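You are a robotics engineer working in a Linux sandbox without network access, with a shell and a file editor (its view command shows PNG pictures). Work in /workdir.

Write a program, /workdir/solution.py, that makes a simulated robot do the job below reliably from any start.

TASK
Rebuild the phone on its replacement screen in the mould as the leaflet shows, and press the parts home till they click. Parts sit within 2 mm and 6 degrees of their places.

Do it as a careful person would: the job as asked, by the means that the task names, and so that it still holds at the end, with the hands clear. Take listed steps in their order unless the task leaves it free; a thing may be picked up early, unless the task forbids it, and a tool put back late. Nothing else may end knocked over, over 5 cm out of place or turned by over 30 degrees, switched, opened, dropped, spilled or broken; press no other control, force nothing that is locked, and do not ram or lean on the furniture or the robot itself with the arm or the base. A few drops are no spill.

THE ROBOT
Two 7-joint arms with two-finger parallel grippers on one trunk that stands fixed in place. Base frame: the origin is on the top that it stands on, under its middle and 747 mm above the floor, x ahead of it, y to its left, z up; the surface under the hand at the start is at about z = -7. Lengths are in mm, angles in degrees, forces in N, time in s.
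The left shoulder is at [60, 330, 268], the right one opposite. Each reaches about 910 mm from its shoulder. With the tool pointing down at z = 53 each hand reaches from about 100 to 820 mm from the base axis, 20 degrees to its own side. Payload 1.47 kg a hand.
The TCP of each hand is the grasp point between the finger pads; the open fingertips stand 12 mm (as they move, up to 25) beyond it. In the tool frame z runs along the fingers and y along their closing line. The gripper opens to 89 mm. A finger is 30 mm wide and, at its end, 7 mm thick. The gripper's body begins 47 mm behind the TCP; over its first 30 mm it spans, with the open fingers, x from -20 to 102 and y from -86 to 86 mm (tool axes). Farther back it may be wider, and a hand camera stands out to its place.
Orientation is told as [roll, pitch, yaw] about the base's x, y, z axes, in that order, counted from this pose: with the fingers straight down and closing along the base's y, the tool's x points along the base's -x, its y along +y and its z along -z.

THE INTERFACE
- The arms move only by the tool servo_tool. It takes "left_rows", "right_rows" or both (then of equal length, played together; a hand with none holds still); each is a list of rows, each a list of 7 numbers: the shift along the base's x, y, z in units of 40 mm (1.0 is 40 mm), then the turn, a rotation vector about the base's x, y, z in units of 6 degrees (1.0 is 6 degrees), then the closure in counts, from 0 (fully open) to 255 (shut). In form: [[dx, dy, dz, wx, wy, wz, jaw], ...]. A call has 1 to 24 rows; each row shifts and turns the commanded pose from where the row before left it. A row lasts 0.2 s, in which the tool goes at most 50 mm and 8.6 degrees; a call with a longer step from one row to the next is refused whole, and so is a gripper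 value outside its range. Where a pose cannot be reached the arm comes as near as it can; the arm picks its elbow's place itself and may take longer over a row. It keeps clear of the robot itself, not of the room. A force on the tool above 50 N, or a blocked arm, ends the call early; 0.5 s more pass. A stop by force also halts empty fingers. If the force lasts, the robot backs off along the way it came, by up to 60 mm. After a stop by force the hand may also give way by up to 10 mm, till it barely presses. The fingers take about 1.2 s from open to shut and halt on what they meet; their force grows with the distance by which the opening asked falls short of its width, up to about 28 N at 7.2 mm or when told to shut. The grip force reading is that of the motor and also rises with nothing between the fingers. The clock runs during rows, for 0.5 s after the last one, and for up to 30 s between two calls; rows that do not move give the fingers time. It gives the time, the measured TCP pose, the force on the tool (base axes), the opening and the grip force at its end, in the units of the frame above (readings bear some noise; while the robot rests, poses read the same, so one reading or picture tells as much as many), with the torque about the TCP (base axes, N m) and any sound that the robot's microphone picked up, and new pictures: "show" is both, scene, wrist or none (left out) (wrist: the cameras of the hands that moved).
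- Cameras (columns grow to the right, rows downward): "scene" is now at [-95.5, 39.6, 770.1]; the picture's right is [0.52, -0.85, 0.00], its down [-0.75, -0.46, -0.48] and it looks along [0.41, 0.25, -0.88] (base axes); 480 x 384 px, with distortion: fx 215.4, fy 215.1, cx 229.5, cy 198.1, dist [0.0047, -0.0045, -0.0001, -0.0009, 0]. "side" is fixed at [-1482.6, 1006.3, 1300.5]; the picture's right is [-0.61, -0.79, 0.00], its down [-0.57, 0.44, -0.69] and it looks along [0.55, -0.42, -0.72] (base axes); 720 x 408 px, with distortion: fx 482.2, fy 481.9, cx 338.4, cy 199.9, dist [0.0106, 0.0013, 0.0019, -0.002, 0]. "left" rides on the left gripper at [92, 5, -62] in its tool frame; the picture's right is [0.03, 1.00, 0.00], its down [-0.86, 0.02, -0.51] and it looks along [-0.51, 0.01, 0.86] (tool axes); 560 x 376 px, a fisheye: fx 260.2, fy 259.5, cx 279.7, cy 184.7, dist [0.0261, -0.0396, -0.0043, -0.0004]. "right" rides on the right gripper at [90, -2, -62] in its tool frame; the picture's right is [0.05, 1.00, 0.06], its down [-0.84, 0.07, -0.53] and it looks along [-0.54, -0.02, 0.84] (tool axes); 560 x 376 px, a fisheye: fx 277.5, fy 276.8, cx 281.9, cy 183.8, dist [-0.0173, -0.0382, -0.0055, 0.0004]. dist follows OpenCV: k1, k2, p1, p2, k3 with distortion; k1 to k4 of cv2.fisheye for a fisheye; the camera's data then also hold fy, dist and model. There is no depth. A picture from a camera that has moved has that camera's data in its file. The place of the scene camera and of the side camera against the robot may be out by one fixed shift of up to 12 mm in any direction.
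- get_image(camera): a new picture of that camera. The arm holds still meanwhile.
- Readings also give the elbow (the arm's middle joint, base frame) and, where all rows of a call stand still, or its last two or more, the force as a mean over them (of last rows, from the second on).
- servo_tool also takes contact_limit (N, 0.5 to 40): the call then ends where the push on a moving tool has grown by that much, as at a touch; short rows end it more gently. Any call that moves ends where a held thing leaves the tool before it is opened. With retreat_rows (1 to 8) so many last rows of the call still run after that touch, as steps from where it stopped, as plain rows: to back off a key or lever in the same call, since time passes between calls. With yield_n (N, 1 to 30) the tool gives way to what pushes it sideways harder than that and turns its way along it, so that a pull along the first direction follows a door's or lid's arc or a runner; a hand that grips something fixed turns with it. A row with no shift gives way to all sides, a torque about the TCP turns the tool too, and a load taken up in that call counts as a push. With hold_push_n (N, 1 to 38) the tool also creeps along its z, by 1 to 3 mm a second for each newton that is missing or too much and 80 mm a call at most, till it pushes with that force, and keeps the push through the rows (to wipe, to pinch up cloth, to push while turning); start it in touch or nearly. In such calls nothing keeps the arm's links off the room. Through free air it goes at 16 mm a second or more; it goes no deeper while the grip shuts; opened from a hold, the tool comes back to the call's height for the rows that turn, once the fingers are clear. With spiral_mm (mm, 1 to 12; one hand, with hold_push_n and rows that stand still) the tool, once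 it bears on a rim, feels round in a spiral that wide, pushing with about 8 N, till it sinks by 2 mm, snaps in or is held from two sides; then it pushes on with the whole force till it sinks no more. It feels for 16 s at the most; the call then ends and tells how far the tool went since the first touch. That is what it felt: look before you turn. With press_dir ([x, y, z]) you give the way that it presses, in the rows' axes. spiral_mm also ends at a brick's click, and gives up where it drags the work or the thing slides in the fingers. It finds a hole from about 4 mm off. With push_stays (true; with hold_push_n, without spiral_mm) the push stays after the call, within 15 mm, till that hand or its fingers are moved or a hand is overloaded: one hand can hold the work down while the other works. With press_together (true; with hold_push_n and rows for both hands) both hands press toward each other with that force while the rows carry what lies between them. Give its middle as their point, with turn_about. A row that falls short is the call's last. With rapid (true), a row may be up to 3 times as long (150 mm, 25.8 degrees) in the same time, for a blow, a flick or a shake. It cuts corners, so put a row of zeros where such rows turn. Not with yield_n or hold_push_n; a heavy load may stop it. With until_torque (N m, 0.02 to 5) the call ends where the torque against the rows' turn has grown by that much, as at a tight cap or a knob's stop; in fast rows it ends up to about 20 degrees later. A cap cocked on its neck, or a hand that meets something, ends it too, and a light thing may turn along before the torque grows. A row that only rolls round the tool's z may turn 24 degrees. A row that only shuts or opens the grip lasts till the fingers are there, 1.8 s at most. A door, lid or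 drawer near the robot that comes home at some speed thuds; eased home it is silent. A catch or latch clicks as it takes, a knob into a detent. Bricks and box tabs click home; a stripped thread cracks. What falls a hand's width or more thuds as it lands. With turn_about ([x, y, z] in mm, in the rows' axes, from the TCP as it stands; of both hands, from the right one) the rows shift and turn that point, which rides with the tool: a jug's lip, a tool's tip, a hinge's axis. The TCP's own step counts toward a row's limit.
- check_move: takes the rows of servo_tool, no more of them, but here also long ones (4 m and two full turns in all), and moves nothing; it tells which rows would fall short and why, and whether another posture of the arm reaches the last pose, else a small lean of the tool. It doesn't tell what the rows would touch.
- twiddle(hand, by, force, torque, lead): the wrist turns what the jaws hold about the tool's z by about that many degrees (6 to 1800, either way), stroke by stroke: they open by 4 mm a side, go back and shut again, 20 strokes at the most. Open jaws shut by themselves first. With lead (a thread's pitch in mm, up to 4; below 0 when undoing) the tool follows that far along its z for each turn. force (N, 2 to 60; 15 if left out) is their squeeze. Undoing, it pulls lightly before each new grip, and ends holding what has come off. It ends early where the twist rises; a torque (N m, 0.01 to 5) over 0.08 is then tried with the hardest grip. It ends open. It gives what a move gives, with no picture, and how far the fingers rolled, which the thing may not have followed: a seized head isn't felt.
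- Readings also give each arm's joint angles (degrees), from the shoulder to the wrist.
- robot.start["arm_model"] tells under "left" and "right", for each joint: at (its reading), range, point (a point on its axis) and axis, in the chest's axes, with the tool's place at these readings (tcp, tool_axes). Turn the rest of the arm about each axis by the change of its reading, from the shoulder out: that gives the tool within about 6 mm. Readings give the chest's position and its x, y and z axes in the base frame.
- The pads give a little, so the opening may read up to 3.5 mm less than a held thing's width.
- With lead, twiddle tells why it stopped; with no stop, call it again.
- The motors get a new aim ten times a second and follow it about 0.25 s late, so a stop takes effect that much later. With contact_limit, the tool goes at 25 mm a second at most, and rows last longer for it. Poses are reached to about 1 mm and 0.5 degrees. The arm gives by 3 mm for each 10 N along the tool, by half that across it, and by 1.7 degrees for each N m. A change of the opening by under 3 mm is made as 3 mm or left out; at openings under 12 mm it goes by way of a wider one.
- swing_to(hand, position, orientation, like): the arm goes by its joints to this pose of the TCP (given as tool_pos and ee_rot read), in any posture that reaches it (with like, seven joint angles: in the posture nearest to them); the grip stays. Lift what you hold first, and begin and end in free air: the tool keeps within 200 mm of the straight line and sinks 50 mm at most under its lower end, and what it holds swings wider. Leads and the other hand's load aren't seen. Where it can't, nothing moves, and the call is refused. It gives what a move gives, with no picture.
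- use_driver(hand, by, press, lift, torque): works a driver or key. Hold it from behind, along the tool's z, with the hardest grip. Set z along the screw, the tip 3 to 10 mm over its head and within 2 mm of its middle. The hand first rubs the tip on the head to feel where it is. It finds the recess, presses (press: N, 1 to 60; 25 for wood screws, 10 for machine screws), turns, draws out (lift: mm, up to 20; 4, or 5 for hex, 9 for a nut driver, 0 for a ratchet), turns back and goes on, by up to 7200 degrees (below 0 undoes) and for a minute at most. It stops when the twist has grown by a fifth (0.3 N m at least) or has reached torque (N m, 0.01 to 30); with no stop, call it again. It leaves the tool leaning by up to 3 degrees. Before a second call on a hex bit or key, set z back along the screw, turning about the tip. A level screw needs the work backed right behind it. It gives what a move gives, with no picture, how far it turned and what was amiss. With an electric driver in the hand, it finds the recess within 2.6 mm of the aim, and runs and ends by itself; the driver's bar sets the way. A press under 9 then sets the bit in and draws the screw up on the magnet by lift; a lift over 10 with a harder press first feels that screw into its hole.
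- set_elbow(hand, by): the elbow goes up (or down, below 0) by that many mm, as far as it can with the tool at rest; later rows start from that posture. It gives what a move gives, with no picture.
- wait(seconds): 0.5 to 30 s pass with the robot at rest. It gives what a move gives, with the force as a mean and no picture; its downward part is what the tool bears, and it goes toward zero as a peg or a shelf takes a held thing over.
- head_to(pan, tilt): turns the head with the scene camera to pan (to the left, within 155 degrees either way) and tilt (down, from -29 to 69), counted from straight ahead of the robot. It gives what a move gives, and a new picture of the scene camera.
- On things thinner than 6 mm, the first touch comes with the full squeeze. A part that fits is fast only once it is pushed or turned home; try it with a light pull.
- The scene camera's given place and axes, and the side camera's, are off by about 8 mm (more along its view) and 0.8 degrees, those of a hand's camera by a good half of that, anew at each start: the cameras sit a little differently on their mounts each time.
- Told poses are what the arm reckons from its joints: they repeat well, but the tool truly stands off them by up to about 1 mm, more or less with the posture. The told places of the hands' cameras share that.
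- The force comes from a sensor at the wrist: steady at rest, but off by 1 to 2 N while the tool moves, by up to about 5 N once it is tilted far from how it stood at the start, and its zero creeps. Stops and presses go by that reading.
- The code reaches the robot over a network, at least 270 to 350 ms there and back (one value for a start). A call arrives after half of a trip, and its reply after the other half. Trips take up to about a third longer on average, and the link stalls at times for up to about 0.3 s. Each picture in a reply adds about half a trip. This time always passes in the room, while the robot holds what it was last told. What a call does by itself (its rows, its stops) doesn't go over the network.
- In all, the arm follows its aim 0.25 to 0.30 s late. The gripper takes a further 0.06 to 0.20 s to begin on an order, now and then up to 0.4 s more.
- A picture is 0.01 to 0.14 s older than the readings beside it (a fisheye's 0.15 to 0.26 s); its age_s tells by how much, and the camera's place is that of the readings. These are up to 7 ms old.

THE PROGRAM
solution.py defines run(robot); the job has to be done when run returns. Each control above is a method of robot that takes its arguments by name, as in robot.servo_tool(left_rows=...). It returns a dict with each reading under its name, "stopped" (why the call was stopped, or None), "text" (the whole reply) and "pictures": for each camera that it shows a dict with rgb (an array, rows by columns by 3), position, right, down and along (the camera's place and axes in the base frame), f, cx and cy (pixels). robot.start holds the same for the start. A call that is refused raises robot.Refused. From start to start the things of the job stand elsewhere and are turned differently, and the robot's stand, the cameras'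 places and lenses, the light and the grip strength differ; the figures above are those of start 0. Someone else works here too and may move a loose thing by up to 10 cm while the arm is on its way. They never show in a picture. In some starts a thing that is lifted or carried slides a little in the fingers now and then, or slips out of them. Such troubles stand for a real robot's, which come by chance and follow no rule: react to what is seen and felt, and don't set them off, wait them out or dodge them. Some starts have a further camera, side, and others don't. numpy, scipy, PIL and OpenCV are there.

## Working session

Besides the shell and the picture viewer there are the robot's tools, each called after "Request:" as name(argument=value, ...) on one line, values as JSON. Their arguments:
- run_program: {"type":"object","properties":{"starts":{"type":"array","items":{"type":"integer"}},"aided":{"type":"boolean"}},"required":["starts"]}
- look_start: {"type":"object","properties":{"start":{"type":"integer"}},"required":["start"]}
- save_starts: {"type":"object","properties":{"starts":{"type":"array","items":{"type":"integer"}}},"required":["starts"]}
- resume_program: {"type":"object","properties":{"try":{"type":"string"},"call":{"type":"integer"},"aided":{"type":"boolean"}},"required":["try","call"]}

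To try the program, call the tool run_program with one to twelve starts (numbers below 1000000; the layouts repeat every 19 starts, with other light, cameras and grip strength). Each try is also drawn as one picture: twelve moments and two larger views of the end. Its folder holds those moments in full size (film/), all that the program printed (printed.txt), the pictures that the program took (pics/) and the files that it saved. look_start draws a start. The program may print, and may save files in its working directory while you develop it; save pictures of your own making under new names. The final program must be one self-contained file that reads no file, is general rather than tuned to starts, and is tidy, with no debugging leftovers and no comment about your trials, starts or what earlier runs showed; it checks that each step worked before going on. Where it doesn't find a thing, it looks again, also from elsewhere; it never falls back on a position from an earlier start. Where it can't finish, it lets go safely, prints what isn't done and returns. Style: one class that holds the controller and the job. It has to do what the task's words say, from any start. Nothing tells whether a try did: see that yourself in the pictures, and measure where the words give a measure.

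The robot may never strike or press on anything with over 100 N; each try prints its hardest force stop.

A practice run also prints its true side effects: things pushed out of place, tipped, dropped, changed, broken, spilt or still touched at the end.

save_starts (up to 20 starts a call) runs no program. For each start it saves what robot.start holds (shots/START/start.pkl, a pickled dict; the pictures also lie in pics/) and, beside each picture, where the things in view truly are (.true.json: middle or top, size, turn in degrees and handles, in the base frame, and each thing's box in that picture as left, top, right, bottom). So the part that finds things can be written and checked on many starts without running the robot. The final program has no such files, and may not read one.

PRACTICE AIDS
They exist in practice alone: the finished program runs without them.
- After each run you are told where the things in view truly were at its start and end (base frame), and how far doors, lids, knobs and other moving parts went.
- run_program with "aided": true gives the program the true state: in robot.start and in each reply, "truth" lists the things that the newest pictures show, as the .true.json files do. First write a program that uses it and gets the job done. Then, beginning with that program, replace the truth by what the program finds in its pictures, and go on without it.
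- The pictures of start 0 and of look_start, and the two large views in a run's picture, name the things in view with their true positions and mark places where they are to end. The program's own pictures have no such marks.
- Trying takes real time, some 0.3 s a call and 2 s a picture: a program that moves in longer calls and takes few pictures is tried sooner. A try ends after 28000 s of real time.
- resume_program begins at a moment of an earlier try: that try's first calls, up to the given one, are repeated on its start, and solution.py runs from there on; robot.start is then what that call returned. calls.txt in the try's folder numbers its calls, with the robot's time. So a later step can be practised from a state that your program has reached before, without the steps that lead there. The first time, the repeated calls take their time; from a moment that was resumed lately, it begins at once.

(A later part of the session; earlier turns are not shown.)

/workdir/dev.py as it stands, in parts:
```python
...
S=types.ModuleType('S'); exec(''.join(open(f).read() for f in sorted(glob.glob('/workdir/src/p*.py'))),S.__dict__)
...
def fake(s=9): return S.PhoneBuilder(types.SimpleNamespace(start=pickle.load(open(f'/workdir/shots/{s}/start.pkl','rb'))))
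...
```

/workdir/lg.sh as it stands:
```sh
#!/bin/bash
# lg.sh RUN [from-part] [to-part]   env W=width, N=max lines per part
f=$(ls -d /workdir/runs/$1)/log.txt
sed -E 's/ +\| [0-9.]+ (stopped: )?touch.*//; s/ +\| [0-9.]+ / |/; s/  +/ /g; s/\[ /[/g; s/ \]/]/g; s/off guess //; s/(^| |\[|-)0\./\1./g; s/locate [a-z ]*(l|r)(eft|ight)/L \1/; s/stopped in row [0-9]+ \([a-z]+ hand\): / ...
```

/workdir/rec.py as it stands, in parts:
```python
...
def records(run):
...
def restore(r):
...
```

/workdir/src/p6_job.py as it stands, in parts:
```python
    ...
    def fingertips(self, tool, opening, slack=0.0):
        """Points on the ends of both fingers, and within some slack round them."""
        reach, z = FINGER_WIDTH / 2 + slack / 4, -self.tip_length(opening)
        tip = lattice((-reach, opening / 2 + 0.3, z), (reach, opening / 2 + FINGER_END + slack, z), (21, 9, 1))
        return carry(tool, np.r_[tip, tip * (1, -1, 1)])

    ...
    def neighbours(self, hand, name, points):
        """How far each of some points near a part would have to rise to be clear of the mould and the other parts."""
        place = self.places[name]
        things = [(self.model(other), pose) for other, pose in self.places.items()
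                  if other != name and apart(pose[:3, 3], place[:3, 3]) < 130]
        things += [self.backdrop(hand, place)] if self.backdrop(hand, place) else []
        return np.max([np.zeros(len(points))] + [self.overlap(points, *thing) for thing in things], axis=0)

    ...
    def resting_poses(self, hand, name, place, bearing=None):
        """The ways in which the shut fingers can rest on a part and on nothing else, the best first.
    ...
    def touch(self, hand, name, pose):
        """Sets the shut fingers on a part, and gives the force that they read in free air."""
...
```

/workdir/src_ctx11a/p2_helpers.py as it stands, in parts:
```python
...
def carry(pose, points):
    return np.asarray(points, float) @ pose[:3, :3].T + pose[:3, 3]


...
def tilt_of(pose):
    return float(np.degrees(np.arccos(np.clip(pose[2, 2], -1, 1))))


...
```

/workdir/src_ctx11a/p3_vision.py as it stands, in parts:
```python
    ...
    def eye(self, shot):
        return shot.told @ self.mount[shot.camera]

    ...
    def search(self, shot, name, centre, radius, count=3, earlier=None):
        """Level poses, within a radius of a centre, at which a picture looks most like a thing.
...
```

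```bash
cd /workdir && cat tr.py; cat src/p1_models.py | sed -n 1,122p
```

```text
# tr.py RUN name [max]: true pose of a thing (mould axes) whenever it changes
from rec import *
R=pickle.load(open(glob.glob('runs/'+sys.argv[1]+'*')[0]+'/records.pkl','rb')); last=None; n=0
for i,r in enumerate(R):
    for t in r['truth'] or []:
        if t['name']==NAMES.get(sys.argv[2],sys.argv[2]):
            v=np.r_[t['centre'],t['tilt']/3,t['yaw']/4]
            if last is None or np.abs(v-last).max()>1.5:
                print(i,r['clock'],r['tag'],r['name'],'|',t['centre'],S.carry(np.linalg.inv(r['mould']),t['centre']).round(),t['yaw'],t['tilt']); last=v; n+=1
                if len(sys.argv)>3 and n>=int(sys.argv[3]): sys.exit()
COLOURS = {
    "plate": (123, 124, 127), "white": (176, 167, 160), "orange": (203, 107, 60), "steel": (138, 133, 127),
    "black": (30, 29, 30), "grey": (43, 42, 42), "rest": (50, 49, 52), "label": (178, 173, 172),
    "print": (105, 101, 99), "amber": (172, 100, 28), "green": (45, 77, 56), "copper": (125, 85, 58),
    "gold": (145, 117, 58), "brass": (108, 86, 40), "blue": (40, 49, 108), "cover": (44, 51, 87),
    "navy": (41, 47, 60), "lens": (33, 49, 82), "red": (126, 49, 41), "yellow": (167, 132, 41),
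}
SHAPES = {
    "mould": [
        ("plate", -84.3, 84.3, -49.8, 49.8, -20, -12, 5),
        ("label", -30, 30, -47.5, -40.6, -12, -12, 0),
        ("print", -27.5, 27.5, -45.3, -42.8, -12, -12, 0),
        ("steel", -79, -73, -44.6, -38.6, -12, -11, 3),
        ("steel", -79, -73, 38.6, 44.6, -12, -11, 3),
        ("steel", 73, 79, -44.6, -38.6, -12, -11, 3),
        ("steel", 73, 79, 38.6, 44.6, -12, -11, 3),
        ("grey", -53.9, 53.9, -21.3, 21.3, -12, 0, 0),
        ("white", -52, -37.6, 29.2, 36.4, -12, 7.2, 1),
        ("white", -52, -37.6, -36.4, -29.2, -12, 7.2, 1),
        ("white", -67.8, -60.6, 11, 22.4, -12, 7.2, 1),
        ("white", -67.8, -60.6, -22.4, -11, -12, 7.2, 1),
        ("orange", 37.6, 52, 29.2, 36.4, -12, 7.2, 1),
        ("orange", 37.6, 52, -36.4, -29.2, -12, 7.2, 1),
        ("orange", 60.6, 67.8, 11, 22.4, -12, 7.2, 1),
        ("orange", 60.6, 67.8, -22.4, -11, -12, 7.2, 1),
    ],
    "screen": [
        ("black", -60, 60, -28.5, 28.5, 0, 1.6, 7.5),
        ("steel", -59.7, 59.7, -28.2, 28.2, 1.6, 2.1, 7.2),
        ("grey", -57.3, -50.7, -19.3, 19.3, 2.1, 2.1, 0),
        ("amber", -53, 21, -16.4, -7.5, 2.1, 2.1, 0),
        ("grey", 21, 28.5, -17.3, -7, 2.1, 2.1, 0),
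        ("label", -9.5, 19, 6.5, 21, 2.1, 2.1, 0),
        ("print", -5.7, 14.5, 9.5, 18.3, 2.1, 2.1, 0),
    ],
    "frame": [
        ("black", -60, 60, -28.5, 28.5, 0, 1.2, 7.5),
        ("steel", -59, 59, -27.5, 27.5, 1.2, 1.2, 6.5),
        ("grey", -25, 5.6, 9.4, 18.6, 1.2, 1.2, 0),
        ("grey", -28.9, 1.8, -18.6, -9.4, 1.2, 1.2, 0),
        ("amber", -35.8, 22.3, -3.3, 3.3, 1.2, 1.2, 0),
        ("black", -60, 60, -28.5, 28.5, 1.2, 3.2, 7.5, 1.0),
        ("black", -37.7, -36.5, -26, 26, 1.2, 3.5, 0),
        ("black", 22.9, 24.1, -26, 26, 1.2, 3.5, 0),
        ("black", -36.5, -24.5, 24, 25, 1.2, 3.5, 0),
        ("black", -36.5, -24.5, -25, -24, 1.2, 3.5, 0),
        ("black", 10.8, 22.9, 24, 25, 1.2, 3.5, 0),
        ("black", 10.8, 22.9, -25, -24, 1.2, 3.5, 0),
        ("black", -53.2, -40.4, -26.4, -13.6, 1.2, 2.9, 6.4, 0.8),
        ("black", -56.5, -38.9, -12.8, -12, 1.2, 2.9, 0),
        ("black", 43.7, 44.5, -8, 27, 1.2, 2.9, 0),
        ("black", 44.5, 53.5, 22.4, 23.2, 1.2, 2.9, 0),
        ("black", 44.5, 56.5, 9.7, 10.5, 1.2, 2.9, 0),
        ("black", 56.3, 57.1, 10, 20.5, 1.2, 2.9, 0),
        ("black", 44.5, 56.4, 7.5, 8.3, 1.2, 2.9, 0),
        ("black", 44.5, 56.4, -8.3, -7.5, 1.2, 2.9, 0),
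        ("black", 47.1, 47.9, -7.5, 7.5, 1.2, 2.9, 0),
        ("black", 55.6, 56.4, -7.5, 7.5, 1.2, 2.9, 0),
    ],
    "main board": [
        ("green", -15.6, 3, -25.5, 25.5, 0, 1.2, 0.5),
        ("green", 2, 15.6, -23.4, -9.1, 0, 1.2, 0.5),
        ("steel", -13.9, 0.9, 4, 20, 1.2, 2.2, 0),
        ("copper", -12.9, 0.1, -12, 1, 1.2, 2.2, 0),
        ("grey", 5.4, 13.1, -20.2, -12.4, 1.2, 1.8, 0),
        ("grey", -10.8, -2, -21.2, -17.3, 1.2, 1.8, 0),
        ("gold", -8.2, -4.5, -21, -17.4, 1.8, 1.8, 0),
    ],
    "camera": [
        ("rest", -5.1, 5.1, -5.1, 5.1, 0, 1.1, 0.3),
        ("brass", -5.15, 5.15, -5.15, 5.15, 1.1, 3.2, 0.3),
        ("rest", -5.1, 5.1, -5.1, 5.1, 3.2, 3.4, 0.3),
        ("grey", -4.1, 4.1, -4.1, 4.1, 3.4, 5.2, 4.1),
        ("lens", -2.2, 2.2, -2.2, 2.2, 5.2, 5.2, 2.2),
    ],
    "earpiece": [
        ("steel", -3.5, 3.5, -6.75, 6.75, 0, 3, 0.7),
        ("red", -2, 2, -5, 5, 3, 3, 0),
    ],
    "socket board": [
        ("blue", -8.6, 8.6, -17.4, 17.4, 0, 1.2, 0.7),
        ("steel", -8.8, -1, -10.5, -1.6, 1.2, 2.1, 0),
        ("black", 3, 6.8, 2.4, 12.4, 1.2, 1.9, 0),
        ("gold", 3.8, 6, 2.9, 11.8, 1.9, 1.9, 0),
        ("label", -3.3, -1.7, 9.1, 10.1, 1.2, 1.2, 0),
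        ("label", -6.5, -4.9, 5.7, 6.7, 1.2, 1.2, 0),
        ("label", -3.3, -1.7, 2.2, 3.2, 1.2, 1.2, 0),
    ],
    "motor": [
        ("steel", -4.85, 4.85, -4.85, 4.85, 0, 3, 4.85),
        ("yellow", -3.7, 3.7, -3.7, 3.7, 3, 3, 3.7),
    ],
    "loudspeaker": [
        ("black", -8.6, 8.6, -16.4, 16.4, 0, 2.8, 1.2),
        ("steel", -6.2, 6.2, -2.1, 14.2, 2.8, 2.8, 0),
        ("white", -6.2, 6.2, -13.7, -9.1, 2.8, 2.8, 0),
    ],
    "battery": [
        ("steel", -29, 29, -23.2, 23.2, 0, 4.3, 1.2),
        ("navy", 17.3, 28.5, -22.7, 22.7, 4.3, 4.3, 0),
        ("gold", 25, 29, 2.3, 12, 4.3, 4.3, 0),
        ("label", -26, 6, -19.7, -9.9, 4.3, 4.3, 0),
        ("print", -22.5, 2, -17, -12, 4.3, 4.3, 0),
        ("print", -25.6, -1, 4.9, 8.1, 4.3, 4.3, 0),
        ("print", -25.6, -3.8, 13.9, 17.2, 4.3, 4.3, 0),
    ],
    "shield": [
        ("steel", -9.1, 9.1, -25.2, 25.2, 0, 1.5, 0.7),
        ("grey", 4.9, 9.1, -25.2, 25.2, 1.5, 1.5, 0),
        ("gold", -5, -2.4, 20, 22.6, 1.5, 1.5, 1.3),
        ("gold", -5, -2.4, -22.6, -20, 1.5, 1.5, 1.3),
        ("print", -6.3, -5.7, -16.5, 16.5, 1.5, 1.5, 0),
        ("print", 1.4, 2, -16.5, 16.5, 1.5, 1.5, 0),
    ],
    "cover": [
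        ("cover", -60, 60, -28.5, 28.5, 0, 4.1, 7.5),
        ("black", 42.5, 55.8, 1.8, 23.5, 4.1, 4.4, 5),
        ("steel", 45.7, 54.1, 12.8, 21.2, 4.4, 4.4, 4.2),
        ("navy", 47.2, 52.6, 14.3, 19.7, 4.4, 4.4, 2.7),
        ("white", 47.2, 51.4, 4.5, 8.7, 4.4, 4.4, 2.1),
    ],
}
```

```bash
cd /workdir && cat > u70.py <<'E'
import re,glob,sys
name=sys.argv[1]
for f in sorted(glob.glob('runs/0[45]*/log.txt')):
    t=open(f).read()
    m=re.search(r'== '+name+r' .*?(?=\n== |\Z)',t,re.S)
    if not m: continue
    s=m.group(0); s=re.sub(r' +\| [0-9.]+ (stopped: )?touch.*\n',' ',s); s=re.sub(r' +\| [0-9.]+ heard.*\n',' ',s)
    out=[]
    for k in re.finditer(r'offset \[([^\]]*)\][^\n]*\n\s*rest \(\'(\w)\w+\', (\d)\)[^\n]*?touch (\d+) (\S+)\s+(pressed \[([^\]]*)\] \[([^\]]*)\] (\w+)|slid)',s):
        o=[float(x) for x in k.group(1).split()]
        if k.group(6)=='slid': out.append('n')
        else: out.append('P(%.1f,%.1f,z%.1f,a%.0f %s%s t%s %s>%.1f %dN %s)'%(o[0],o[1],o[2],o[5],k.group(2),k.group(3),k.group(4),k.group(5),float(k.group(8).split()[2]),float(k.group(7).split()[2]),k.group(9)[0]))
    print(f[5:-8].replace('_start','/'),' '.join(out))
E
python3 u70.py camera
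```

```text
042/58 
042/61 
042/62 
042/64 
042/67 
042/69 
042/71 
042/74 
044/76 
044/78 
044/79 
044/82 
044/87 
044/89 
044/91 
045/101 
045/84 
045/95 
045/97 
046/113 
046/114 n n n P(-0.1,0.5,z1.8,a5 l0 t0 1.89>0.4 16N T)
046/117 P(0.4,-0.1,z1.2,a1 l0 t0 1.8>0.2 7N T)
046/118 P(0.0,0.4,z1.6,a-3 r0 t0 1.89>0.7 7N T)
046/120 P(-0.1,0.4,z1.5,a-0 l0 t0 1.87>0.3 19N T)
046/121 P(0.3,0.2,z0.8,a2 r0 t0 1.79>0.4 8N T)
046/129 P(0.0,-0.0,z2.0,a-5 r0 t0 1.61>0.0 24N T)
046/130 P(-0.0,0.3,z2.1,a-2 r0 t0 1.69>0.1 15N T)
048/113 
048/114 P(-0.5,0.1,z1.8,a1 l0 t0 1.67>-0.2 15N T)
048/117 P(-0.2,-0.1,z1.6,a2 l0 t0 1.94>0.7 11N T)
048/120 n n P(-0.3,0.1,z1.4,a4 l0 t0 1.85>0.6 15N T)
050/1002 P(-0.0,-0.1,z1.4,a-0 r0 t0 1.6>0.0 12N T)
050/1005 P(0.1,0.0,z1.9,a-1 r0 t0 1.46>0.1 14N T)
052/1020 P(-0.6,0.2,z2.1,a1 r0 t3 1.29>-0.1 8N T)
052/1024 P(-0.1,-0.2,z2.2,a1 r0 t0 1.77>0.6 7N T)
052/1025 P(-0.3,0.2,z2.0,a-2 l2 t0 1.56>-0.0 9N T)
052/1032 P(-0.4,0.2,z1.5,a-2 l0 t0 1.81>0.7 7N T)
052/1034 n n n n P(-0.1,-0.0,z2.2,a-4 r0 t10 1.0>-2.1 37N F) n n n P(-0.2,-0.1,z2.0,a-4 r0 t10 1.06>-1.5 29N T)
052/1035 P(0.2,0.4,z1.4,a-1 r0 t0 1.61>-0.1 11N T)
052/1036 n n P(0.3,-0.1,z1.8,a1 r0 t0 1.26>0.1 6N T)
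052/1037 P(-0.5,0.5,z2.3,a-3 r0 t4 2.02>-0.6 43N T)
053/1018 n P(-0.1,0.3,z2.0,a1 r0 t4 1.56>-0.2 38N F)
053/1020 P(0.1,-0.0,z2.3,a-2 r0 t3 1.16>-0.6 13N T)
053/1029 P(-0.4,-0.1,z1.4,a1 l0 t0 1.62>0.3 8N T)
053/1030 P(0.1,-0.1,z1.4,a-3 r0 t0 1.81>1.8 0N T)
053/1031 n n P(-0.0,0.3,z1.7,a-4 r0 t0 1.6>0.3 9N T)
053/1033 P(0.3,0.2,z0.7,a-0 r0 t0 1.58>0.2 13N T)
053/1034 P(-0.5,0.5,z2.0,a2 r0 t10 1.24>-1.3 39N F) n n n n n
053/1036 P(0.2,0.2,z1.5,a3 r0 t0 1.09>-0.3 6N T)
```

```bash
cd /workdir && cat rec.py dev.py | head -80; cat src/p4_motion.py
```

```text
from dev import *
_G=pickle.load(open('/workdir/gains.pkl','rb'))
def records(run):
    d=sorted(glob.glob(f'/workdir/runs/{run}*'))[0]; R=pickle.load(open(d+'/records.pkl','rb'))
    idx={}
    for f in sorted(glob.glob(d+'/pics/*.json')):
        if 'true' not in f: idx.setdefault(tuple(np.round(json.load(open(f))['position'],1)),[]).append(f[:-5]+'.png')
    keys=list(idx); K=np.array(keys)
    for r in R:
        r['dir']=d; r.setdefault('gain',_G.get((run,r['hand']),np.ones(3)))
        for s in r['shots']:
            dd=np.linalg.norm(K-np.array(s['lens']['position']),axis=1); s['files']=[f for k in np.flatnonzero(dd<0.3) for f in idx[keys[k]]]
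    return R
_B=fake(9)
def restore(r):
    B=_B; h=r['hand']; B.mount[h]=r['mount'].copy(); B.scales={k:r['scale'] for k in S.HANDS}; B.mould={k:r['mould'].copy() for k in S.HANDS}; B.phone=r['phone'].copy(); B.seated=list(r['seated']); B.working=h; B.roll={n:(r.get("roll") or 180*bool(r.get("upturned")))*(n==r["name"]) for n in S.SHAPES}; B.gain[h]=np.float32(r['gain'])
    shots=[]
    for s in r['shots']:
        for f in s['files']:
            rgb=cv2.imread(f)[...,::-1]
            if int(rgb.sum())==s['total']: break
        else: raise KeyError('picture missing')
        shots.append(B.make_shot(h,dict(s['lens'],rgb=rgb.copy()),s['tool'],s['opening']))
    return B,shots
import glob,types,sys,time,os
from geo import *
np.set_printoptions(precision=2,suppress=True,linewidth=200)
S=types.ModuleType('S'); exec(''.join(open(f).read() for f in sorted(glob.glob('/workdir/src/p*.py'))),S.__dict__)
from scipy.spatial.transform import Rotation as Rot
def shot_of(B,f,h):
    p=pickle.load(open(f,'rb')); r=p['read']
    tool=S.pose_at(r[h+'_tool_pos'],axes=Rot.from_euler('xyz',r[h+'_ee_rot'],degrees=True).as_matrix())
    s=B.make_shot(h,p,tool,r[h+'_gripper_width']); s.truth=p.get('truth'); return s
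def pp(P): return np.r_[P[:3,3],Rot.from_matrix(P[:3,:3]).as_euler('xyz',degrees=True)]
def viz(m,z=2,g=1.3):
    a=m.seen*(0.5+0.5*m.clear[...,None])*g; e=128+3*(m.seen-m.drawn)*m.clear[...,None]
    return cv2.resize(np.clip(np.hstack([a,m.drawn*g,e]),0,255).astype(np.uint8),None,fx=z,fy=z,interpolation=cv2.INTER_CUBIC)
NAMES={'screen':'replacement screen','frame':'middle frame','main board':'green main board','camera':'square camera','earpiece':'small earpiece','socket board':'blue socket board','motor':'coin motor','loudspeaker':'black loudspeaker','battery':'flat battery','shield':'steel shield','cover':'blue rear cover'}
def fake(s=9): return S.PhoneBuilder(types.SimpleNamespace(start=pickle.load(open(f'/workdir/shots/{s}/start.pkl','rb'))))
def cam(B,s): E=B.eye(s); return dict(s.lens,position=E[:3,3],right=E[:3,0],down=E[:3,1],along=E[:3,2])
def gam(im,g=.65): return (255*(np.clip(im,0,255)/255.)**g).astype(np.uint8)

    # ---- Arms ----

    def tool(self, hand):
        """The measured pose of a TCP; its axes are those of the base when the fingers point down at yaw 0."""
        axes = Rotation.from_euler("xyz", self.reading[hand + "_ee_rot"], degrees=True).as_matrix()
        return pose_at(self.reading[hand + "_tool_pos"], axes=axes)

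    def opening(self, hand):
        return float(self.reading[hand + "_gripper_width"])

    def force(self, hand):
        return np.array(self.reading[hand + "_force"], float)

    def joints(self, hand):
        return np.array(self.reading[hand + "_joint angles"], float)

    def shoulder(self, hand):
        return np.array(self.robot.start["arm_model"][hand]["point"][0][:2], float)

    def polar(self, hand, position):
        """The distance and the bearing of a place from a shoulder."""
        x, y = np.asarray(position)[:2] - self.shoulder(hand)
        return float(np.hypot(x, y)), float(np.degrees(np.arctan2(y, x)))

    def around(self, hand, distance, bearing, z):
        return np.r_[self.shoulder(hand) + distance * turn([0, 0, bearing])[:2, 0], z]

    def wrist_for(self, hand, pose):
        """The angle of the last joint that a pose takes with the elbow up, counted like a yaw."""
        return wrap(yaw_of(pose) - self.polar(hand, pose[:3, 3])[1] + 180)

    def wrist_now(self, hand):
        joint = SIDE[hand] * self.joints(hand)[6]
        return joint + wrap(self.wrist_for(hand, self.aim[hand]) - joint)

    def note(self, reply):
        """Keeps the readings of a reply, and whether a clip was heard."""
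        self.reading = reply
        self.clicked |= any(sound in str(reply.get("heard")) for sound in ("snap", "click"))
        for line in reply["text"].split("\n"):  # DEV
            if not line.startswith(("left_", "right_", "chest", "head", "clock", "stops so far")) and "joints allow" not in line and "as much as was asked" not in line:  # DEV
                print("     |", reply["clock"], line.replace("the force on the tool changed by as much as was asked; the commanded pose now lies on the row's line, as far along as the tool got", "touch")[:260])  # DEV
        return reply

    def rows_to(self, hand, poses):
        rows, last = [], self.aim[hand]
        for pose in poses:
            spin = Rotation.from_matrix(pose[:3, :3] @ last[:3, :3].T).as_rotvec(degrees=True)
            rows.append([float(v) for v in np.r_[(pose[:3, 3] - last[:3, 3]) / 40, spin / 6]] + [self.jaw[hand]])
            last = pose
        return rows

    def play(self, hand, poses, show=None, **options):
        """Takes a hand through poses, one a row. Tells whether it got to the last."""
        for first in range(0, len(poses), 24):
            chunk = poses[first:first + 24]
            if show and first + 24 >= len(poses):
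                options["show"] = show
            reply = self.note(self.robot.servo_tool(**{hand + "_rows": self.rows_to(hand, chunk)}, **options))
            self.aim[hand] = chunk[-1].copy()
            short = "out of reach" in reply["text"] and np.abs(between(chunk[-1], self.tool(hand))).max() > 1.5
            if reply["stopped"] or short:
                self.aim[hand] = self.tool(hand)
                return False
        return True

    @staticmethod
    def line(start, end, stride):
        """Poses that lead straight from one pose to another."""
        twist = between(start, end)
        count = int(max(np.linalg.norm(twist[:3]) / stride, np.linalg.norm(twist[3:]) / min(8.0, stride))) + 1
        return [moved(start, twist * k / count) for k in range(1, count + 1)]

    def wrist_room(self, hand, wrist, margin=0.0):
        """The nearest place to a given one where a wrist has room beside both arms' bases."""
        for arm, nearest in ((OTHER[hand], NEAREST_OTHER), (hand, NEAREST)):
            distance, bearing = self.polar(arm, wrist)
            wrist = self.around(arm, max(distance, nearest + margin), bearing, wrist[2])
        return wrist

    def leaned_in_reach(self, hand, pose, margin=1.0):
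        """A pose leaned about its fingertips away from an arm's base, as far as the wrist needs there."""
        pivot = carry(pose, (0, 0, -22))
        for _ in range(3):
            wrist = carry(pose, (0, 0, WRIST_HEIGHT))
            axis = np.cross(unit(wrist - pivot), unit(self.wrist_room(hand, wrist, margin) - pivot))
            pose = pose_at(pivot, axes=turn(np.degrees(axis))) @ pose_at(-pivot) @ pose
        return pose

    def crossing(self, hand, start, end, wrist, stride):
        """Poses from one pose to another that keep off the arms' bases and the stop of the last joint."""
        bearings = [self.polar(hand, pose[:3, 3])[1] for pose in (start, end)]
        yaws = yaw_of(start) + np.array([0, bearings[1] - bearings[0] + self.wrist_for(hand, end) - wrist])
        track = np.linspace(*[np.r_[carry(pose, (0, 0, WRIST_HEIGHT))[:2], pose[2, 3], yaw,
                                    between(pose_at(pose[:3, 3], yaw), pose)[3:]]
                              for pose, yaw in zip((start, end), yaws)], 101)
        track[:, :3] = [self.wrist_room(hand, place) for place in track[:, :3]]
        steps = np.diff(track, axis=0)
        effort = np.r_[0, np.cumsum(np.maximum(np.linalg.norm(steps[:, :3], axis=1) / stride
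                                               + np.linalg.norm(steps[:, 4:], axis=1) * 4 / stride,
                                               np.linalg.norm(steps[:, 3:], axis=1) / 7.5) + 1e-9)]
        marks = np.linspace(0, effort[-1], int(effort[-1]) + 2)[1:-1]
        poses = []
        for row in np.array([np.interp(marks, effort, column) for column in track.T]).T:
            axes = turn([0, 0, row[3]]) @ turn(row[4:])
            poses.append(pose_at(row[:3] - WRIST_HEIGHT * axes[:, 2] * (1, 1, 0), axes=axes))
        return poses + self.line(poses[-1] if poses else start, end, 1.05 * stride)

    def route(self, hand, goal, height, start=None, stride=40.0):
        """Poses that lead up to a height if need be, across and down to a goal."""
        wrist = self.wrist_now(hand) if start is None else self.wrist_for(hand, start)
        start = self.aim[hand] if start is None else start
        above_start, above_goal = start.copy(), goal.copy()
        above_start[2, 3], above_goal[2, 3] = max(start[2, 3], height), max(goal[2, 3], height)
        poses = self.line(start, above_start, 20.0) if start[2, 3] < height else []
        poses += self.crossing(hand, above_start, above_goal, wrist, stride)
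        return poses + ([above_goal] + self.line(above_goal, goal, 15.0) if goal[2, 3] < height else [])

    def can_go(self, hand, poses):
        """Asks the arm whether it can go to a pose over the work, and from there straight through some more."""
        there = self.route(hand, poses[0], 0)
        reply = self.robot.check_move(**{hand + "_rows": self.rows_to(hand, there[::len(there) // 8 + 1] + poses)})
        return "would fall short" not in reply["text"]

    def back_off(self, hand):
        """Takes a hand up and away from an arm's base, where the robot holds it back for being too near."""
        free = self.leaned_in_reach(hand, raised(self.aim[hand], 3), 25.0)
        poses = self.line(self.aim[hand], free, 3.0) + self.line(free, raised(free, 30), 5.0)
        if not self.play(hand, poses, contact_limit=15.0):
            position = self.aim[hand][:3, 3]
            outward = unit(position[:2] - self.shoulder(self.nearer_hand(position)))
            free = pose_at((*50 * outward, 30)) @ self.aim[hand]
            self.play(hand, self.line(self.aim[hand], free, 5.0), contact_limit=8.0)

    def swing(self, hand, pose):
        """Takes an arm by its joints to a pose, with the elbow up."""
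        bearing = self.polar(hand, pose[:3, 3])[1]
        like = [-SIDE[hand] * bearing, -15, 0, 140, 0, 55, SIDE[hand] * self.wrist_for(hand, pose)]
        try:
            self.note(self.robot.swing_to(hand=hand, position=[float(v) for v in pose[:3, 3]],
                                          orientation=[0.0, 0.0, yaw_of(pose)], like=[float(v) for v in like]))
        except self.robot.Refused as refusal:
            print("swing refused", refusal)  # DEV
            return False
        self.aim[hand] = self.tool(hand) if self.reading["stopped"] else pose.copy()
        return not self.reading["stopped"]

    def jaws(self, hand, opening):
        jaw = int(round(255 * (1 - opening / FULL_OPENING)))
        if jaw != self.jaw[hand]:
            self.jaw[hand] = jaw
            self.play(hand, [self.aim[hand]] * 2)

    def feel(self, hand, goal, stride=1.0):
        """Moves a hand slowly toward a pose. Tells whether it touched something on the way."""
        self.play(hand, self.line(self.aim[hand], goal, stride) + [goal] * 2, contact_limit=2.0)
        if not self.reading["stopped"] and np.abs(between(goal, self.tool(hand))).max() > 2.5:
            self.aim[hand] = self.tool(hand)
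            raise RuntimeError(f"the {hand} hand does not get to its place")
        return bool(self.reading["stopped"])

    def travel(self, hand, goal, show=None):
        """Takes an empty hand over the work to a pose and lets it come to rest. Tells whether it got there."""
        pad = self.mould[hand][2, 3]
        height = pad + (150 if self.aim[hand][2, 3] > pad + 250 else 47)
        arrived = self.play(hand, self.route(hand, goal, height) + [goal] * (4 if show else 2), show)
        if self.reading["stopped"]:
            raise RuntimeError(f"the {hand} hand was stopped: {self.reading['stopped']}")
        if not arrived:
            self.back_off(hand)
        self.drift.append((hand[0], *(self.tool(hand) - self.aim[hand])[:3, 3].round(1).tolist()))  # DEV
        self.trim(hand)
        return arrived

    def trim(self, hand):
        """Draws the reckoned aim toward the pose of a hand at rest in free air, as sums of rows drift."""
        self.aim[hand] = moved(self.aim[hand], between(self.aim[hand], self.tool(hand)) / 2)

    def shot(self, hand):
        return self.make_shot(hand, self.reading["pictures"][hand], self.tool(hand), self.opening(hand))

    def look(self, hand, goal):
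        """A picture from a pose, or from as near to it as the arm gets."""
        if not self.travel(hand, goal, show="wrist"):
            self.play(hand, [self.aim[hand]] * 4, show="wrist")
        return self.shot(hand)

    def on_table(self, points):
        """Places in the mould's axes: x runs along the table, and y back toward the leaflet and the wall."""
        return carry(np.linalg.inv(self.mould[self.working]), points)

    def strain(self, hand, pose):
        """How awkward a pose is for an arm; infinite where it is out of reach."""
        reach, room = (self.polar(arm, carry(pose, (0, 0, WRIST_HEIGHT)))[0] for arm in (hand, OTHER[hand]))
        wrist = abs(self.wrist_for(hand, pose))
        if not NEAREST < reach < FARTHEST or room < NEAREST_OTHER or wrist > 165 or tilt_of(pose) > TOPPLE + 1:
            return np.inf
        body = carry(pose, [(-120, 0, 60), (-60, 0, 60), (0, 25, 30), (0, -25, 30)])
        gap = min(self.polar(arm, point)[0] for arm in HANDS for point in body[1:])
        inward = np.degrees(pose[:2, 2] @ unit(self.shoulder(hand) - pose[:2, 3]))
        straight_wrist = inward - np.interp(reach, (350, 700), (9, 32))
        excess = np.array([tilt_of(pose), straight_wrist, reach - 670, 120 - gap, wrist - 120,
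                           self.on_table(body[0])[1] - 130])
        return float(np.maximum(excess, 0) @ (0.12, 0.5, 0.08, 0.2, 0.04, 0.02))

    def twist(self, hand):
        """How far the upper arm or the forearm is rolled away from the posture with the elbow up."""
        return np.abs(self.joints(hand)[[2, 4]] * (1, 0.6)).max()

    def parking(self, hand, places):
        """The cost and the bearing of the best way to keep an arm clear of the other one's work at some places."""
        work = np.concatenate([np.linspace(self.shoulder(OTHER[hand]), place[:2], 8) for place in places])
        now = self.polar(hand, self.aim[hand][:3, 3])[1]
        options = []
        for bearing in SIDE[hand] * np.arange(-60, 111, 10):
            gaps = np.array([np.linalg.norm(work - self.around(hand, distance, bearing, 0)[:2], axis=1).min()
                             for distance in (300, -85)])
            x, y, _ = self.on_table([self.around(hand, 300, angle, 0) for angle in np.linspace(now, bearing, 10)]).T
            excess = np.r_[(300, 220) - gaps, y.max() - max(200, y[0] + 1), abs(x[-1]) - 520, abs(bearing - now)]
            options.append((np.maximum(excess, 0) @ (1 / 15, 1 / 30, 1 / 3, 1 / 100, 1 / 1000), bearing))
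        return min(options)

    def park(self, hand, bearing=None):
        """Lifts a hand high over the work, draws it in with its elbow up, and feels its way round to a bearing."""
        now = SIDE[hand] * max(SIDE[hand] * self.polar(hand, self.aim[hand][:3, 3])[1], -60)
        wrist = float(np.clip(self.wrist_now(hand), -80, 80))
        low, high, aside = (pose_at(self.around(hand, 300, angle, z), angle + 180 + wrist)
                            for angle, z in ((now, 370), (now, 470), (now if bearing is None else bearing, 470)))
        for _ in range(3):
            height = self.aim[hand][2, 3]
            if height < 350 and not self.play(hand, self.route(hand, low, min(height + 40, 370))):
                self.back_off(hand)
        if np.abs(between(self.aim[hand], high)).max() > 5:
            self.play(hand, self.route(hand, high, 0) + [high] * 2)
        if self.twist(hand) > 35:
            self.swing(hand, high)
        if np.abs(between(self.aim[hand], aside)).max() > 5:
            self.play(hand, self.route(hand, aside, 0), contact_limit=15.0)
            if self.reading["stopped"]:
                self.play(hand, self.route(hand, high, 0, stride=10.0)[:4])

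    def make_room(self, hand, places):
        """Parks the other arm away from where a hand is going to work."""
        self.working = hand
        self.park(OTHER[hand], self.parking(OTHER[hand], places)[1])
        if self.twist(hand) > 55:
            self.park(hand)
```

```bash
cd /workdir && cat > u71.py <<'E'
from rec import *
for run in sys.argv[1:]:
  R=records(run)
  for name in S.ORDER:
    rs=[r for r in R if r['tag']=='locate' and r['name']==name]
    if len(rs)<2: continue
    r=rs[1]; B,shots=restore(r); h=r['hand']; B.places={name:r['pose']}; B.close_shots=[]; B.tried=[]; B.stands={name:rs[0]['pose']}
    seat=B.seat(h,name)
    for w in B.resting_poses(h,name,seat)[:1]:
        if S.tilt_of(w.pose)<1: continue
        tips=B.fingertips(w.pose,0); loc=S.carry(np.linalg.inv(seat),tips)
        c=loc[[0,8,180,188,189+8,189+188]]
        print(run,name,h,w.key[3],round(w.cost,1),'tilt',round(S.tilt_of(w.pose)),'corners',c[[1,3,4,5]].round(1).tolist(),'clear',round(6-B.neighbours(h,name,tips-(0,0,6)).max(),1))
E
python3 u71.py 053_start1034 053_start1018 052_start1037 053_start1020 052_start1034;  N=12 W=190 ./lg.sh 053_start1018 camera ear
```

```text
053_start1034 screen left 0 2.3 tilt 19 corners [[-16.7, -5.9, 5.6], [1.1, 0.2, 1.9], [-16.7, -6.5, 5.8], [1.3, -13.1, 6.2]] clear 1.9
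053_start1034 frame left 0 2.3 tilt 19 corners [[-16.7, -5.9, 6.8], [1.1, 0.2, 3.2], [-16.7, -6.5, 7.0], [1.3, -13.1, 7.6]] clear 3.2
053_start1034 main board left 2 2.1 tilt 17 corners [[-11.7, -11.5, 6.1], [-4.7, -29.0, 9.9], [-12.3, -11.5, 6.2], [-18.5, -28.7, 11.9]] clear 1.3
053_start1034 camera right 0 1.2 tilt 10 corners [[-16.9, -6.0, 7.3], [1.0, 0.5, 4.9], [-16.9, -6.6, 7.3], [1.1, -13.3, 6.9]] clear 3.6
053_start1018 screen left 0 1.5 tilt 12 corners [[-13.1, -6.3, 3.8], [4.8, 0.2, 1.9], [-13.1, -6.8, 3.9], [4.9, -13.4, 4.9]] clear 1.9
053_start1018 frame left 2 1.5 tilt 12 corners [[-5.3, -6.9, 5.1], [-23.3, -13.4, 6.9], [-5.3, -6.3, 5.0], [-23.3, 0.3, 3.9]] clear 3.4
053_start1018 main board left 2 1.5 tilt 12 corners [[-10.9, -11.7, 5.0], [-4.1, -29.4, 8.2], [-11.5, -11.7, 5.0], [-18.0, -29.3, 9.2]] clear 0.6
053_start1018 camera right 0 0.5 tilt 4 corners [[-13.4, -5.3, 5.9], [4.6, 1.4, 5.1], [-13.4, -5.9, 5.9], [4.6, -12.6, 5.9]] clear 3.2
053_start1018 earpiece right 0 0.9 tilt 8 corners [[-15.9, -6.0, 4.5], [2.1, 0.6, 2.9], [-15.9, -6.6, 4.6], [2.1, -13.3, 4.6]] clear 1.3
053_start1018 socket board left 2 1.5 tilt 13 corners [[2.7, -11.7, 4.8], [9.3, -29.3, 8.9], [2.1, -11.7, 4.8], [-4.6, -29.3, 8.4]] clear 2.0
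053_start1018 motor left 2 2.2 tilt 19 corners [[4.7, -11.3, 7.1], [11.2, -28.4, 13.1], [4.1, -11.3, 7.0], [-2.8, -28.5, 12.4]] clear 1.2
053_start1018 loudspeaker left 2 1.5 tilt 12 corners [[2.7, -11.7, 5.5], [9.3, -29.3, 9.5], [2.1, -11.7, 5.5], [-4.6, -29.3, 9.1]] clear 3.3
053_start1018 battery left 0 1.5 tilt 12 corners [[-11.3, -6.3, 5.9], [6.7, 0.2, 4.2], [-11.3, -6.9, 6.0], [6.7, -13.4, 7.2]] clear 4.2
053_start1018 shield left 2 1.9 tilt 16 corners [[-5.6, -11.5, 4.5], [1.8, -29.2, 5.0], [-6.2, -11.6, 4.6], [-11.7, -29.6, 8.4]] clear 1.9
053_start1018 cover left 0 1.5 tilt 12 corners [[-13.1, -6.3, 6.1], [4.8, 0.2, 4.3], [-13.1, -6.8, 6.3], [4.9, -13.4, 7.2]] clear 2.0
052_start1037 screen left 2 1.5 tilt 12 corners [[-7.1, -6.9, 3.8], [-25.1, -13.4, 5.7], [-7.1, -6.3, 3.7], [-25.1, 0.3, 2.7]] clear 1.9
052_start1037 frame left 0 1.5 tilt 12 corners [[-11.9, -6.3, 5.1], [6.1, 0.2, 3.4], [-11.9, -6.9, 5.2], [6.1, -13.4, 6.3]] clear 3.4
052_start1037 main board left 2 1.5 tilt 12 corners [[-10.9, -11.7, 5.0], [-4.1, -29.4, 8.2], [-11.5, -11.7, 5.0], [-18.0, -29.3, 9.1]] clear 0.6
052_start1037 camera right 0 0.5 tilt 4 corners [[-13.4, -5.3, 5.9], [4.6, 1.4, 5.0], [-13.4, -5.9, 5.9], [4.6, -12.6, 5.9]] clear 3.2
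052_start1037 earpiece right 0 0.9 tilt 8 corners [[-15.9, -6.0, 4.5], [2.1, 0.6, 2.8], [-15.9, -6.6, 4.6], [2.1, -13.3, 4.6]] clear 1.3
052_start1037 socket board left 2 1.5 tilt 12 corners [[2.7, -11.7, 4.8], [9.3, -29.3, 8.8], [2.1, -11.7, 4.7], [-4.6, -29.3, 8.4]] clear 2.0
052_start1037 motor left 2 2.2 tilt 19 corners [[4.7, -11.3, 7.1], [11.2, -28.4, 13.1], [4.1, -11.4, 7.0], [-2.8, -28.5, 12.3]] clear 1.2
052_start1037 loudspeaker left 2 1.5 tilt 12 corners [[2.7, -11.7, 5.5], [9.3, -29.3, 9.5], [2.1, -11.7, 5.4], [-4.6, -29.3, 9.1]] clear 3.3
052_start1037 battery left 0 1.5 tilt 12 corners [[-11.3, -6.3, 5.9], [6.7, 0.2, 4.2], [-11.3, -6.9, 6.1], [6.7, -13.4, 7.2]] clear 4.2
052_start1037 shield left 2 1.5 tilt 12 corners [[-4.5, -11.7, 4.3], [2.3, -29.4, 7.5], [-5.1, -11.7, 4.3], [-11.7, -29.3, 8.4]] clear 0.7
052_start1037 cover left 0 1.5 tilt 12 corners [[-13.7, -6.2, 6.2], [4.2, 0.3, 4.3], [-13.7, -6.8, 6.3], [4.3, -13.4, 7.2]] clear 2.1
053_start1020 screen left 2 2.0 tilt 16 corners [[-11.2, -6.6, 5.6], [-28.9, -12.8, 10.0], [-11.2, -6.0, 5.5], [-29.1, 0.8, 6.8]] clear 2.0
053_start1020 frame left 2 2.0 tilt 16 corners [[-11.2, -6.6, 7.0], [-28.9, -12.8, 11.3], [-11.2, -6.0, 6.8], [-29.2, 0.8, 8.0]] clear 3.4
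053_start1020 main board left 2 1.4 tilt 11 corners [[-12.3, -11.4, 4.7], [-5.5, -29.3, 6.3], [-12.9, -11.4, 4.8], [-19.4, -29.2, 8.3]] clear 1.4
053_start1020 camera right 0 0.4 tilt 3 corners [[-15.7, -4.4, 6.1], [2.3, 2.3, 5.1], [-15.7, -5.0, 6.1], [2.3, -11.7, 5.7]] clear 3.3
053_start1020 earpiece right 0 0.8 tilt 6 corners [[-17.1, -5.4, 4.8], [0.8, 1.2, 2.9], [-17.1, -6.0, 4.9], [0.9, -12.8, 4.0]] clear 1.8
053_start1020 socket board right 2 2.3 tilt 19 corners [[-5.2, -11.3, 6.4], [1.7, -28.6, 11.3], [-5.8, -11.3, 6.4], [-12.2, -28.3, 12.6]] clear 1.3
053_start1020 motor right 2 3.0 tilt 25 corners [[-5.5, -10.8, 8.6], [1.7, -27.6, 14.8], [-6.0, -10.8, 8.7], [-12.2, -27.1, 16.8]] clear 2.1
053_start1020 loudspeaker right 2 2.3 tilt 19 corners [[-5.2, -11.3, 7.1], [1.7, -28.5, 12.0], [-5.8, -11.3, 7.1], [-12.2, -28.3, 13.3]] clear 3.6
053_start1020 battery right 0 1.8 tilt 15 corners [[-17.2, -6.0, 8.2], [0.5, 0.3, 4.2], [-17.2, -6.6, 8.4], [0.7, -13.4, 7.4]] clear 4.2
053_start1020 shield right 0 1.1 tilt 10 corners [[-6.2, -17.3, 4.4], [-12.9, 0.6, 3.0], [-5.6, -17.3, 4.3], [1.0, 0.5, 1.4]] clear 1.2
053_start1020 cover left 0 2.7 tilt 21 corners [[-16.8, -2.9, 11.0], [-0.1, 3.7, 4.3], [-16.8, -3.5, 11.0], [0.1, -10.2, 4.9]] clear 6.0
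052_start1034 screen left 0 2.3 tilt 19 corners [[-16.7, -5.9, 5.7], [1.1, 0.2, 1.9], [-16.7, -6.5, 5.8], [1.3, -13.1, 6.2]] clear 1.9
052_start1034 frame left 0 2.3 tilt 19 corners [[-16.7, -5.9, 6.8], [1.1, 0.2, 3.2], [-16.7, -6.5, 7.0], [1.3, -13.1, 7.6]] clear 3.2
052_start1034 main board left 2 2.1 tilt 17 corners [[-11.7, -11.5, 6.1], [-4.7, -29.0, 9.8], [-12.3, -11.5, 6.2], [-18.5, -28.7, 11.9]] clear 1.3
052_start1034 camera right 0 1.1 tilt 10 corners [[-16.9, -6.0, 7.2], [1.0, 0.5, 4.9], [-16.9, -6.6, 7.3], [1.1, -13.3, 6.9]] clear 3.6
052_start1034 earpiece right 0 1.5 tilt 13 corners [[-17.3, -6.1, 6.1], [0.5, 0.3, 2.8], [-17.3, -6.7, 6.2], [0.6, -13.5, 5.5]] clear 1.6
052_start1034 socket board left 2 2.5 tilt 21 corners [[0.3, -11.2, 6.2], [7.0, -28.1, 12.6], [-0.3, -11.2, 6.2], [-7.0, -28.1, 12.5]] clear 2.0
052_start1034 motor left 2 3.2 tilt 27 corners [[0.3, -10.7, 8.3], [6.9, -26.8, 16.4], [-0.3, -10.7, 8.3], [-7.1, -26.8, 16.3]] clear 1.2
052_start1034 loudspeaker left 2 2.5 tilt 21 corners [[0.3, -11.2, 6.9], [7.0, -28.1, 13.3], [-0.3, -11.2, 6.9], [-7.0, -28.1, 13.2]] clear 3.5
052_start1034 battery left 0 2.3 tilt 20 corners [[-16.7, -5.9, 7.7], [1.1, 0.2, 4.0], [-16.7, -6.5, 7.9], [1.3, -13.1, 8.5]] clear 4.0
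052_start1034 shield left 2 2.6 tilt 22 corners [[-6.4, 2.6, 3.9], [0.9, -15.0, 1.5], [-7.0, 2.6, 4.1], [-12.1, -15.7, 6.7]] clear 6.0
== camera 549.1
 L r {0: .89} 2 [-.2 -.7 -1.1 -. -. 51.4] z -7.67
 way right (0,0,0,90,0,0,4.7,1) 2.5 risk .0 r 295 621
 ll .88 1.0 [.13 -.13 -.] grip False [.39 1.82 -.65] 10.6 10.9 [-1.3 -3.3 2.2] lifted 10.9 [. .1 -.2]
 held .71 .79 [-.07 -. -.01 . . -.01] put 0 False [-.07 . -.09] fall 5.3
 L r {0: .87,90: -.25,180: .34} 6 [-.8 .2 .5 . . -8.3] z 4.87
 offset [-.21 .02 1.54 -. . -8.25]
 rest ('right',0) .4 touch 3 .05 slid [1.1 -.7 8.2] [1.5 -.8 1.4 8.7] [-.7 .3 2.7]
 L r {0: .88,90: -.26,180: .35} 6 [.1 -.1 1. . . 1.1] z 5.31
 offset [-.06 .26 1.98 -. . 1.13]
 rest ('right',0) .5 touch 4 1.56 pressed [. -2. 38.] [.23 .1 -.24] False
 |heard: snap
```

```bash
cd /workdir && diff -rq src src_ctx11a; grep -n "FINGER_WIDTH" src/*.py; grep -n "def lattice" -A6 src/p2_helpers.py; grep -n "def tip_length" -A6 src/*.py; ls runs | tail -9
```

```text
src/p1b_consts.py:54:FINGER_WIDTH, FINGER_END = 30.0, 7.0
src/p6_job.py:6:        reach, z = FINGER_WIDTH / 2 + slack / 4, -self.tip_length(opening)
src/p6_job.py:12:        reach, z = FINGER_WIDTH / 2, -self.tip_length(width)
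src/p6_job.py:94:            corner = (way * min(span.max() + 1, FINGER_WIDTH / 2), 0, -sink)
src/p6_job.py:97:            tips = tips @ pose_at(corner, axes=turn([0, pitch, 0])) @ pose_at((-way * FINGER_WIDTH / 2, 0, 0))
108:def lattice(low, high, counts):
109-    """Points that fill a box."""
110-    return np.stack(np.meshgrid(*map(np.linspace, low, high, counts)), -1).reshape(-1, 3)
111-
112-
113-class PhoneBuilder:
114-    """The controller of the robot and the job that it does."""
src/p3_vision.py:66:    def tip_length(opening):
src/p3_vision.py-67-        """How far the fingertips stand beyond the TCP; they swing on links 55 mm long."""
src/p3_vision.py-68-        return float(np.sqrt(55.0 ** 2 - (opening / 2 - 8.9) ** 2)) - 30.0
src/p3_vision.py-69-
src/p3_vision.py-70-    def sample(self, shot, points, coarse=1):
src/p3_vision.py-71-        """The colours that a picture shows at a grid of points, and where they are in clear view."""
src/p3_vision.py-72-        if coarse not in shot.blurred:
052_start1037
053_start1018
053_start1020
053_start1029
053_start1030
053_start1031
053_start1033
053_start1034
053_start1036
```

```bash
cd /workdir && python3 - <<'E'
from rec import *
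B=fake(9); t=B.fingertips(np.eye(4),0); print(t.shape,t.min(0),t.max(0),t[[0,8,180,188,197,377]])
E
```

```text
(378, 3) [-15.    -7.   -24.28] [ 15.     7.   -24.28] [[-15.     0.3  -24.28]
 [ -3.     0.3  -24.28]
 [  3.     7.   -24.28]
 [ 15.     7.   -24.28]
 [ -3.    -0.3  -24.28]
 [ 15.    -7.   -24.28]]
```

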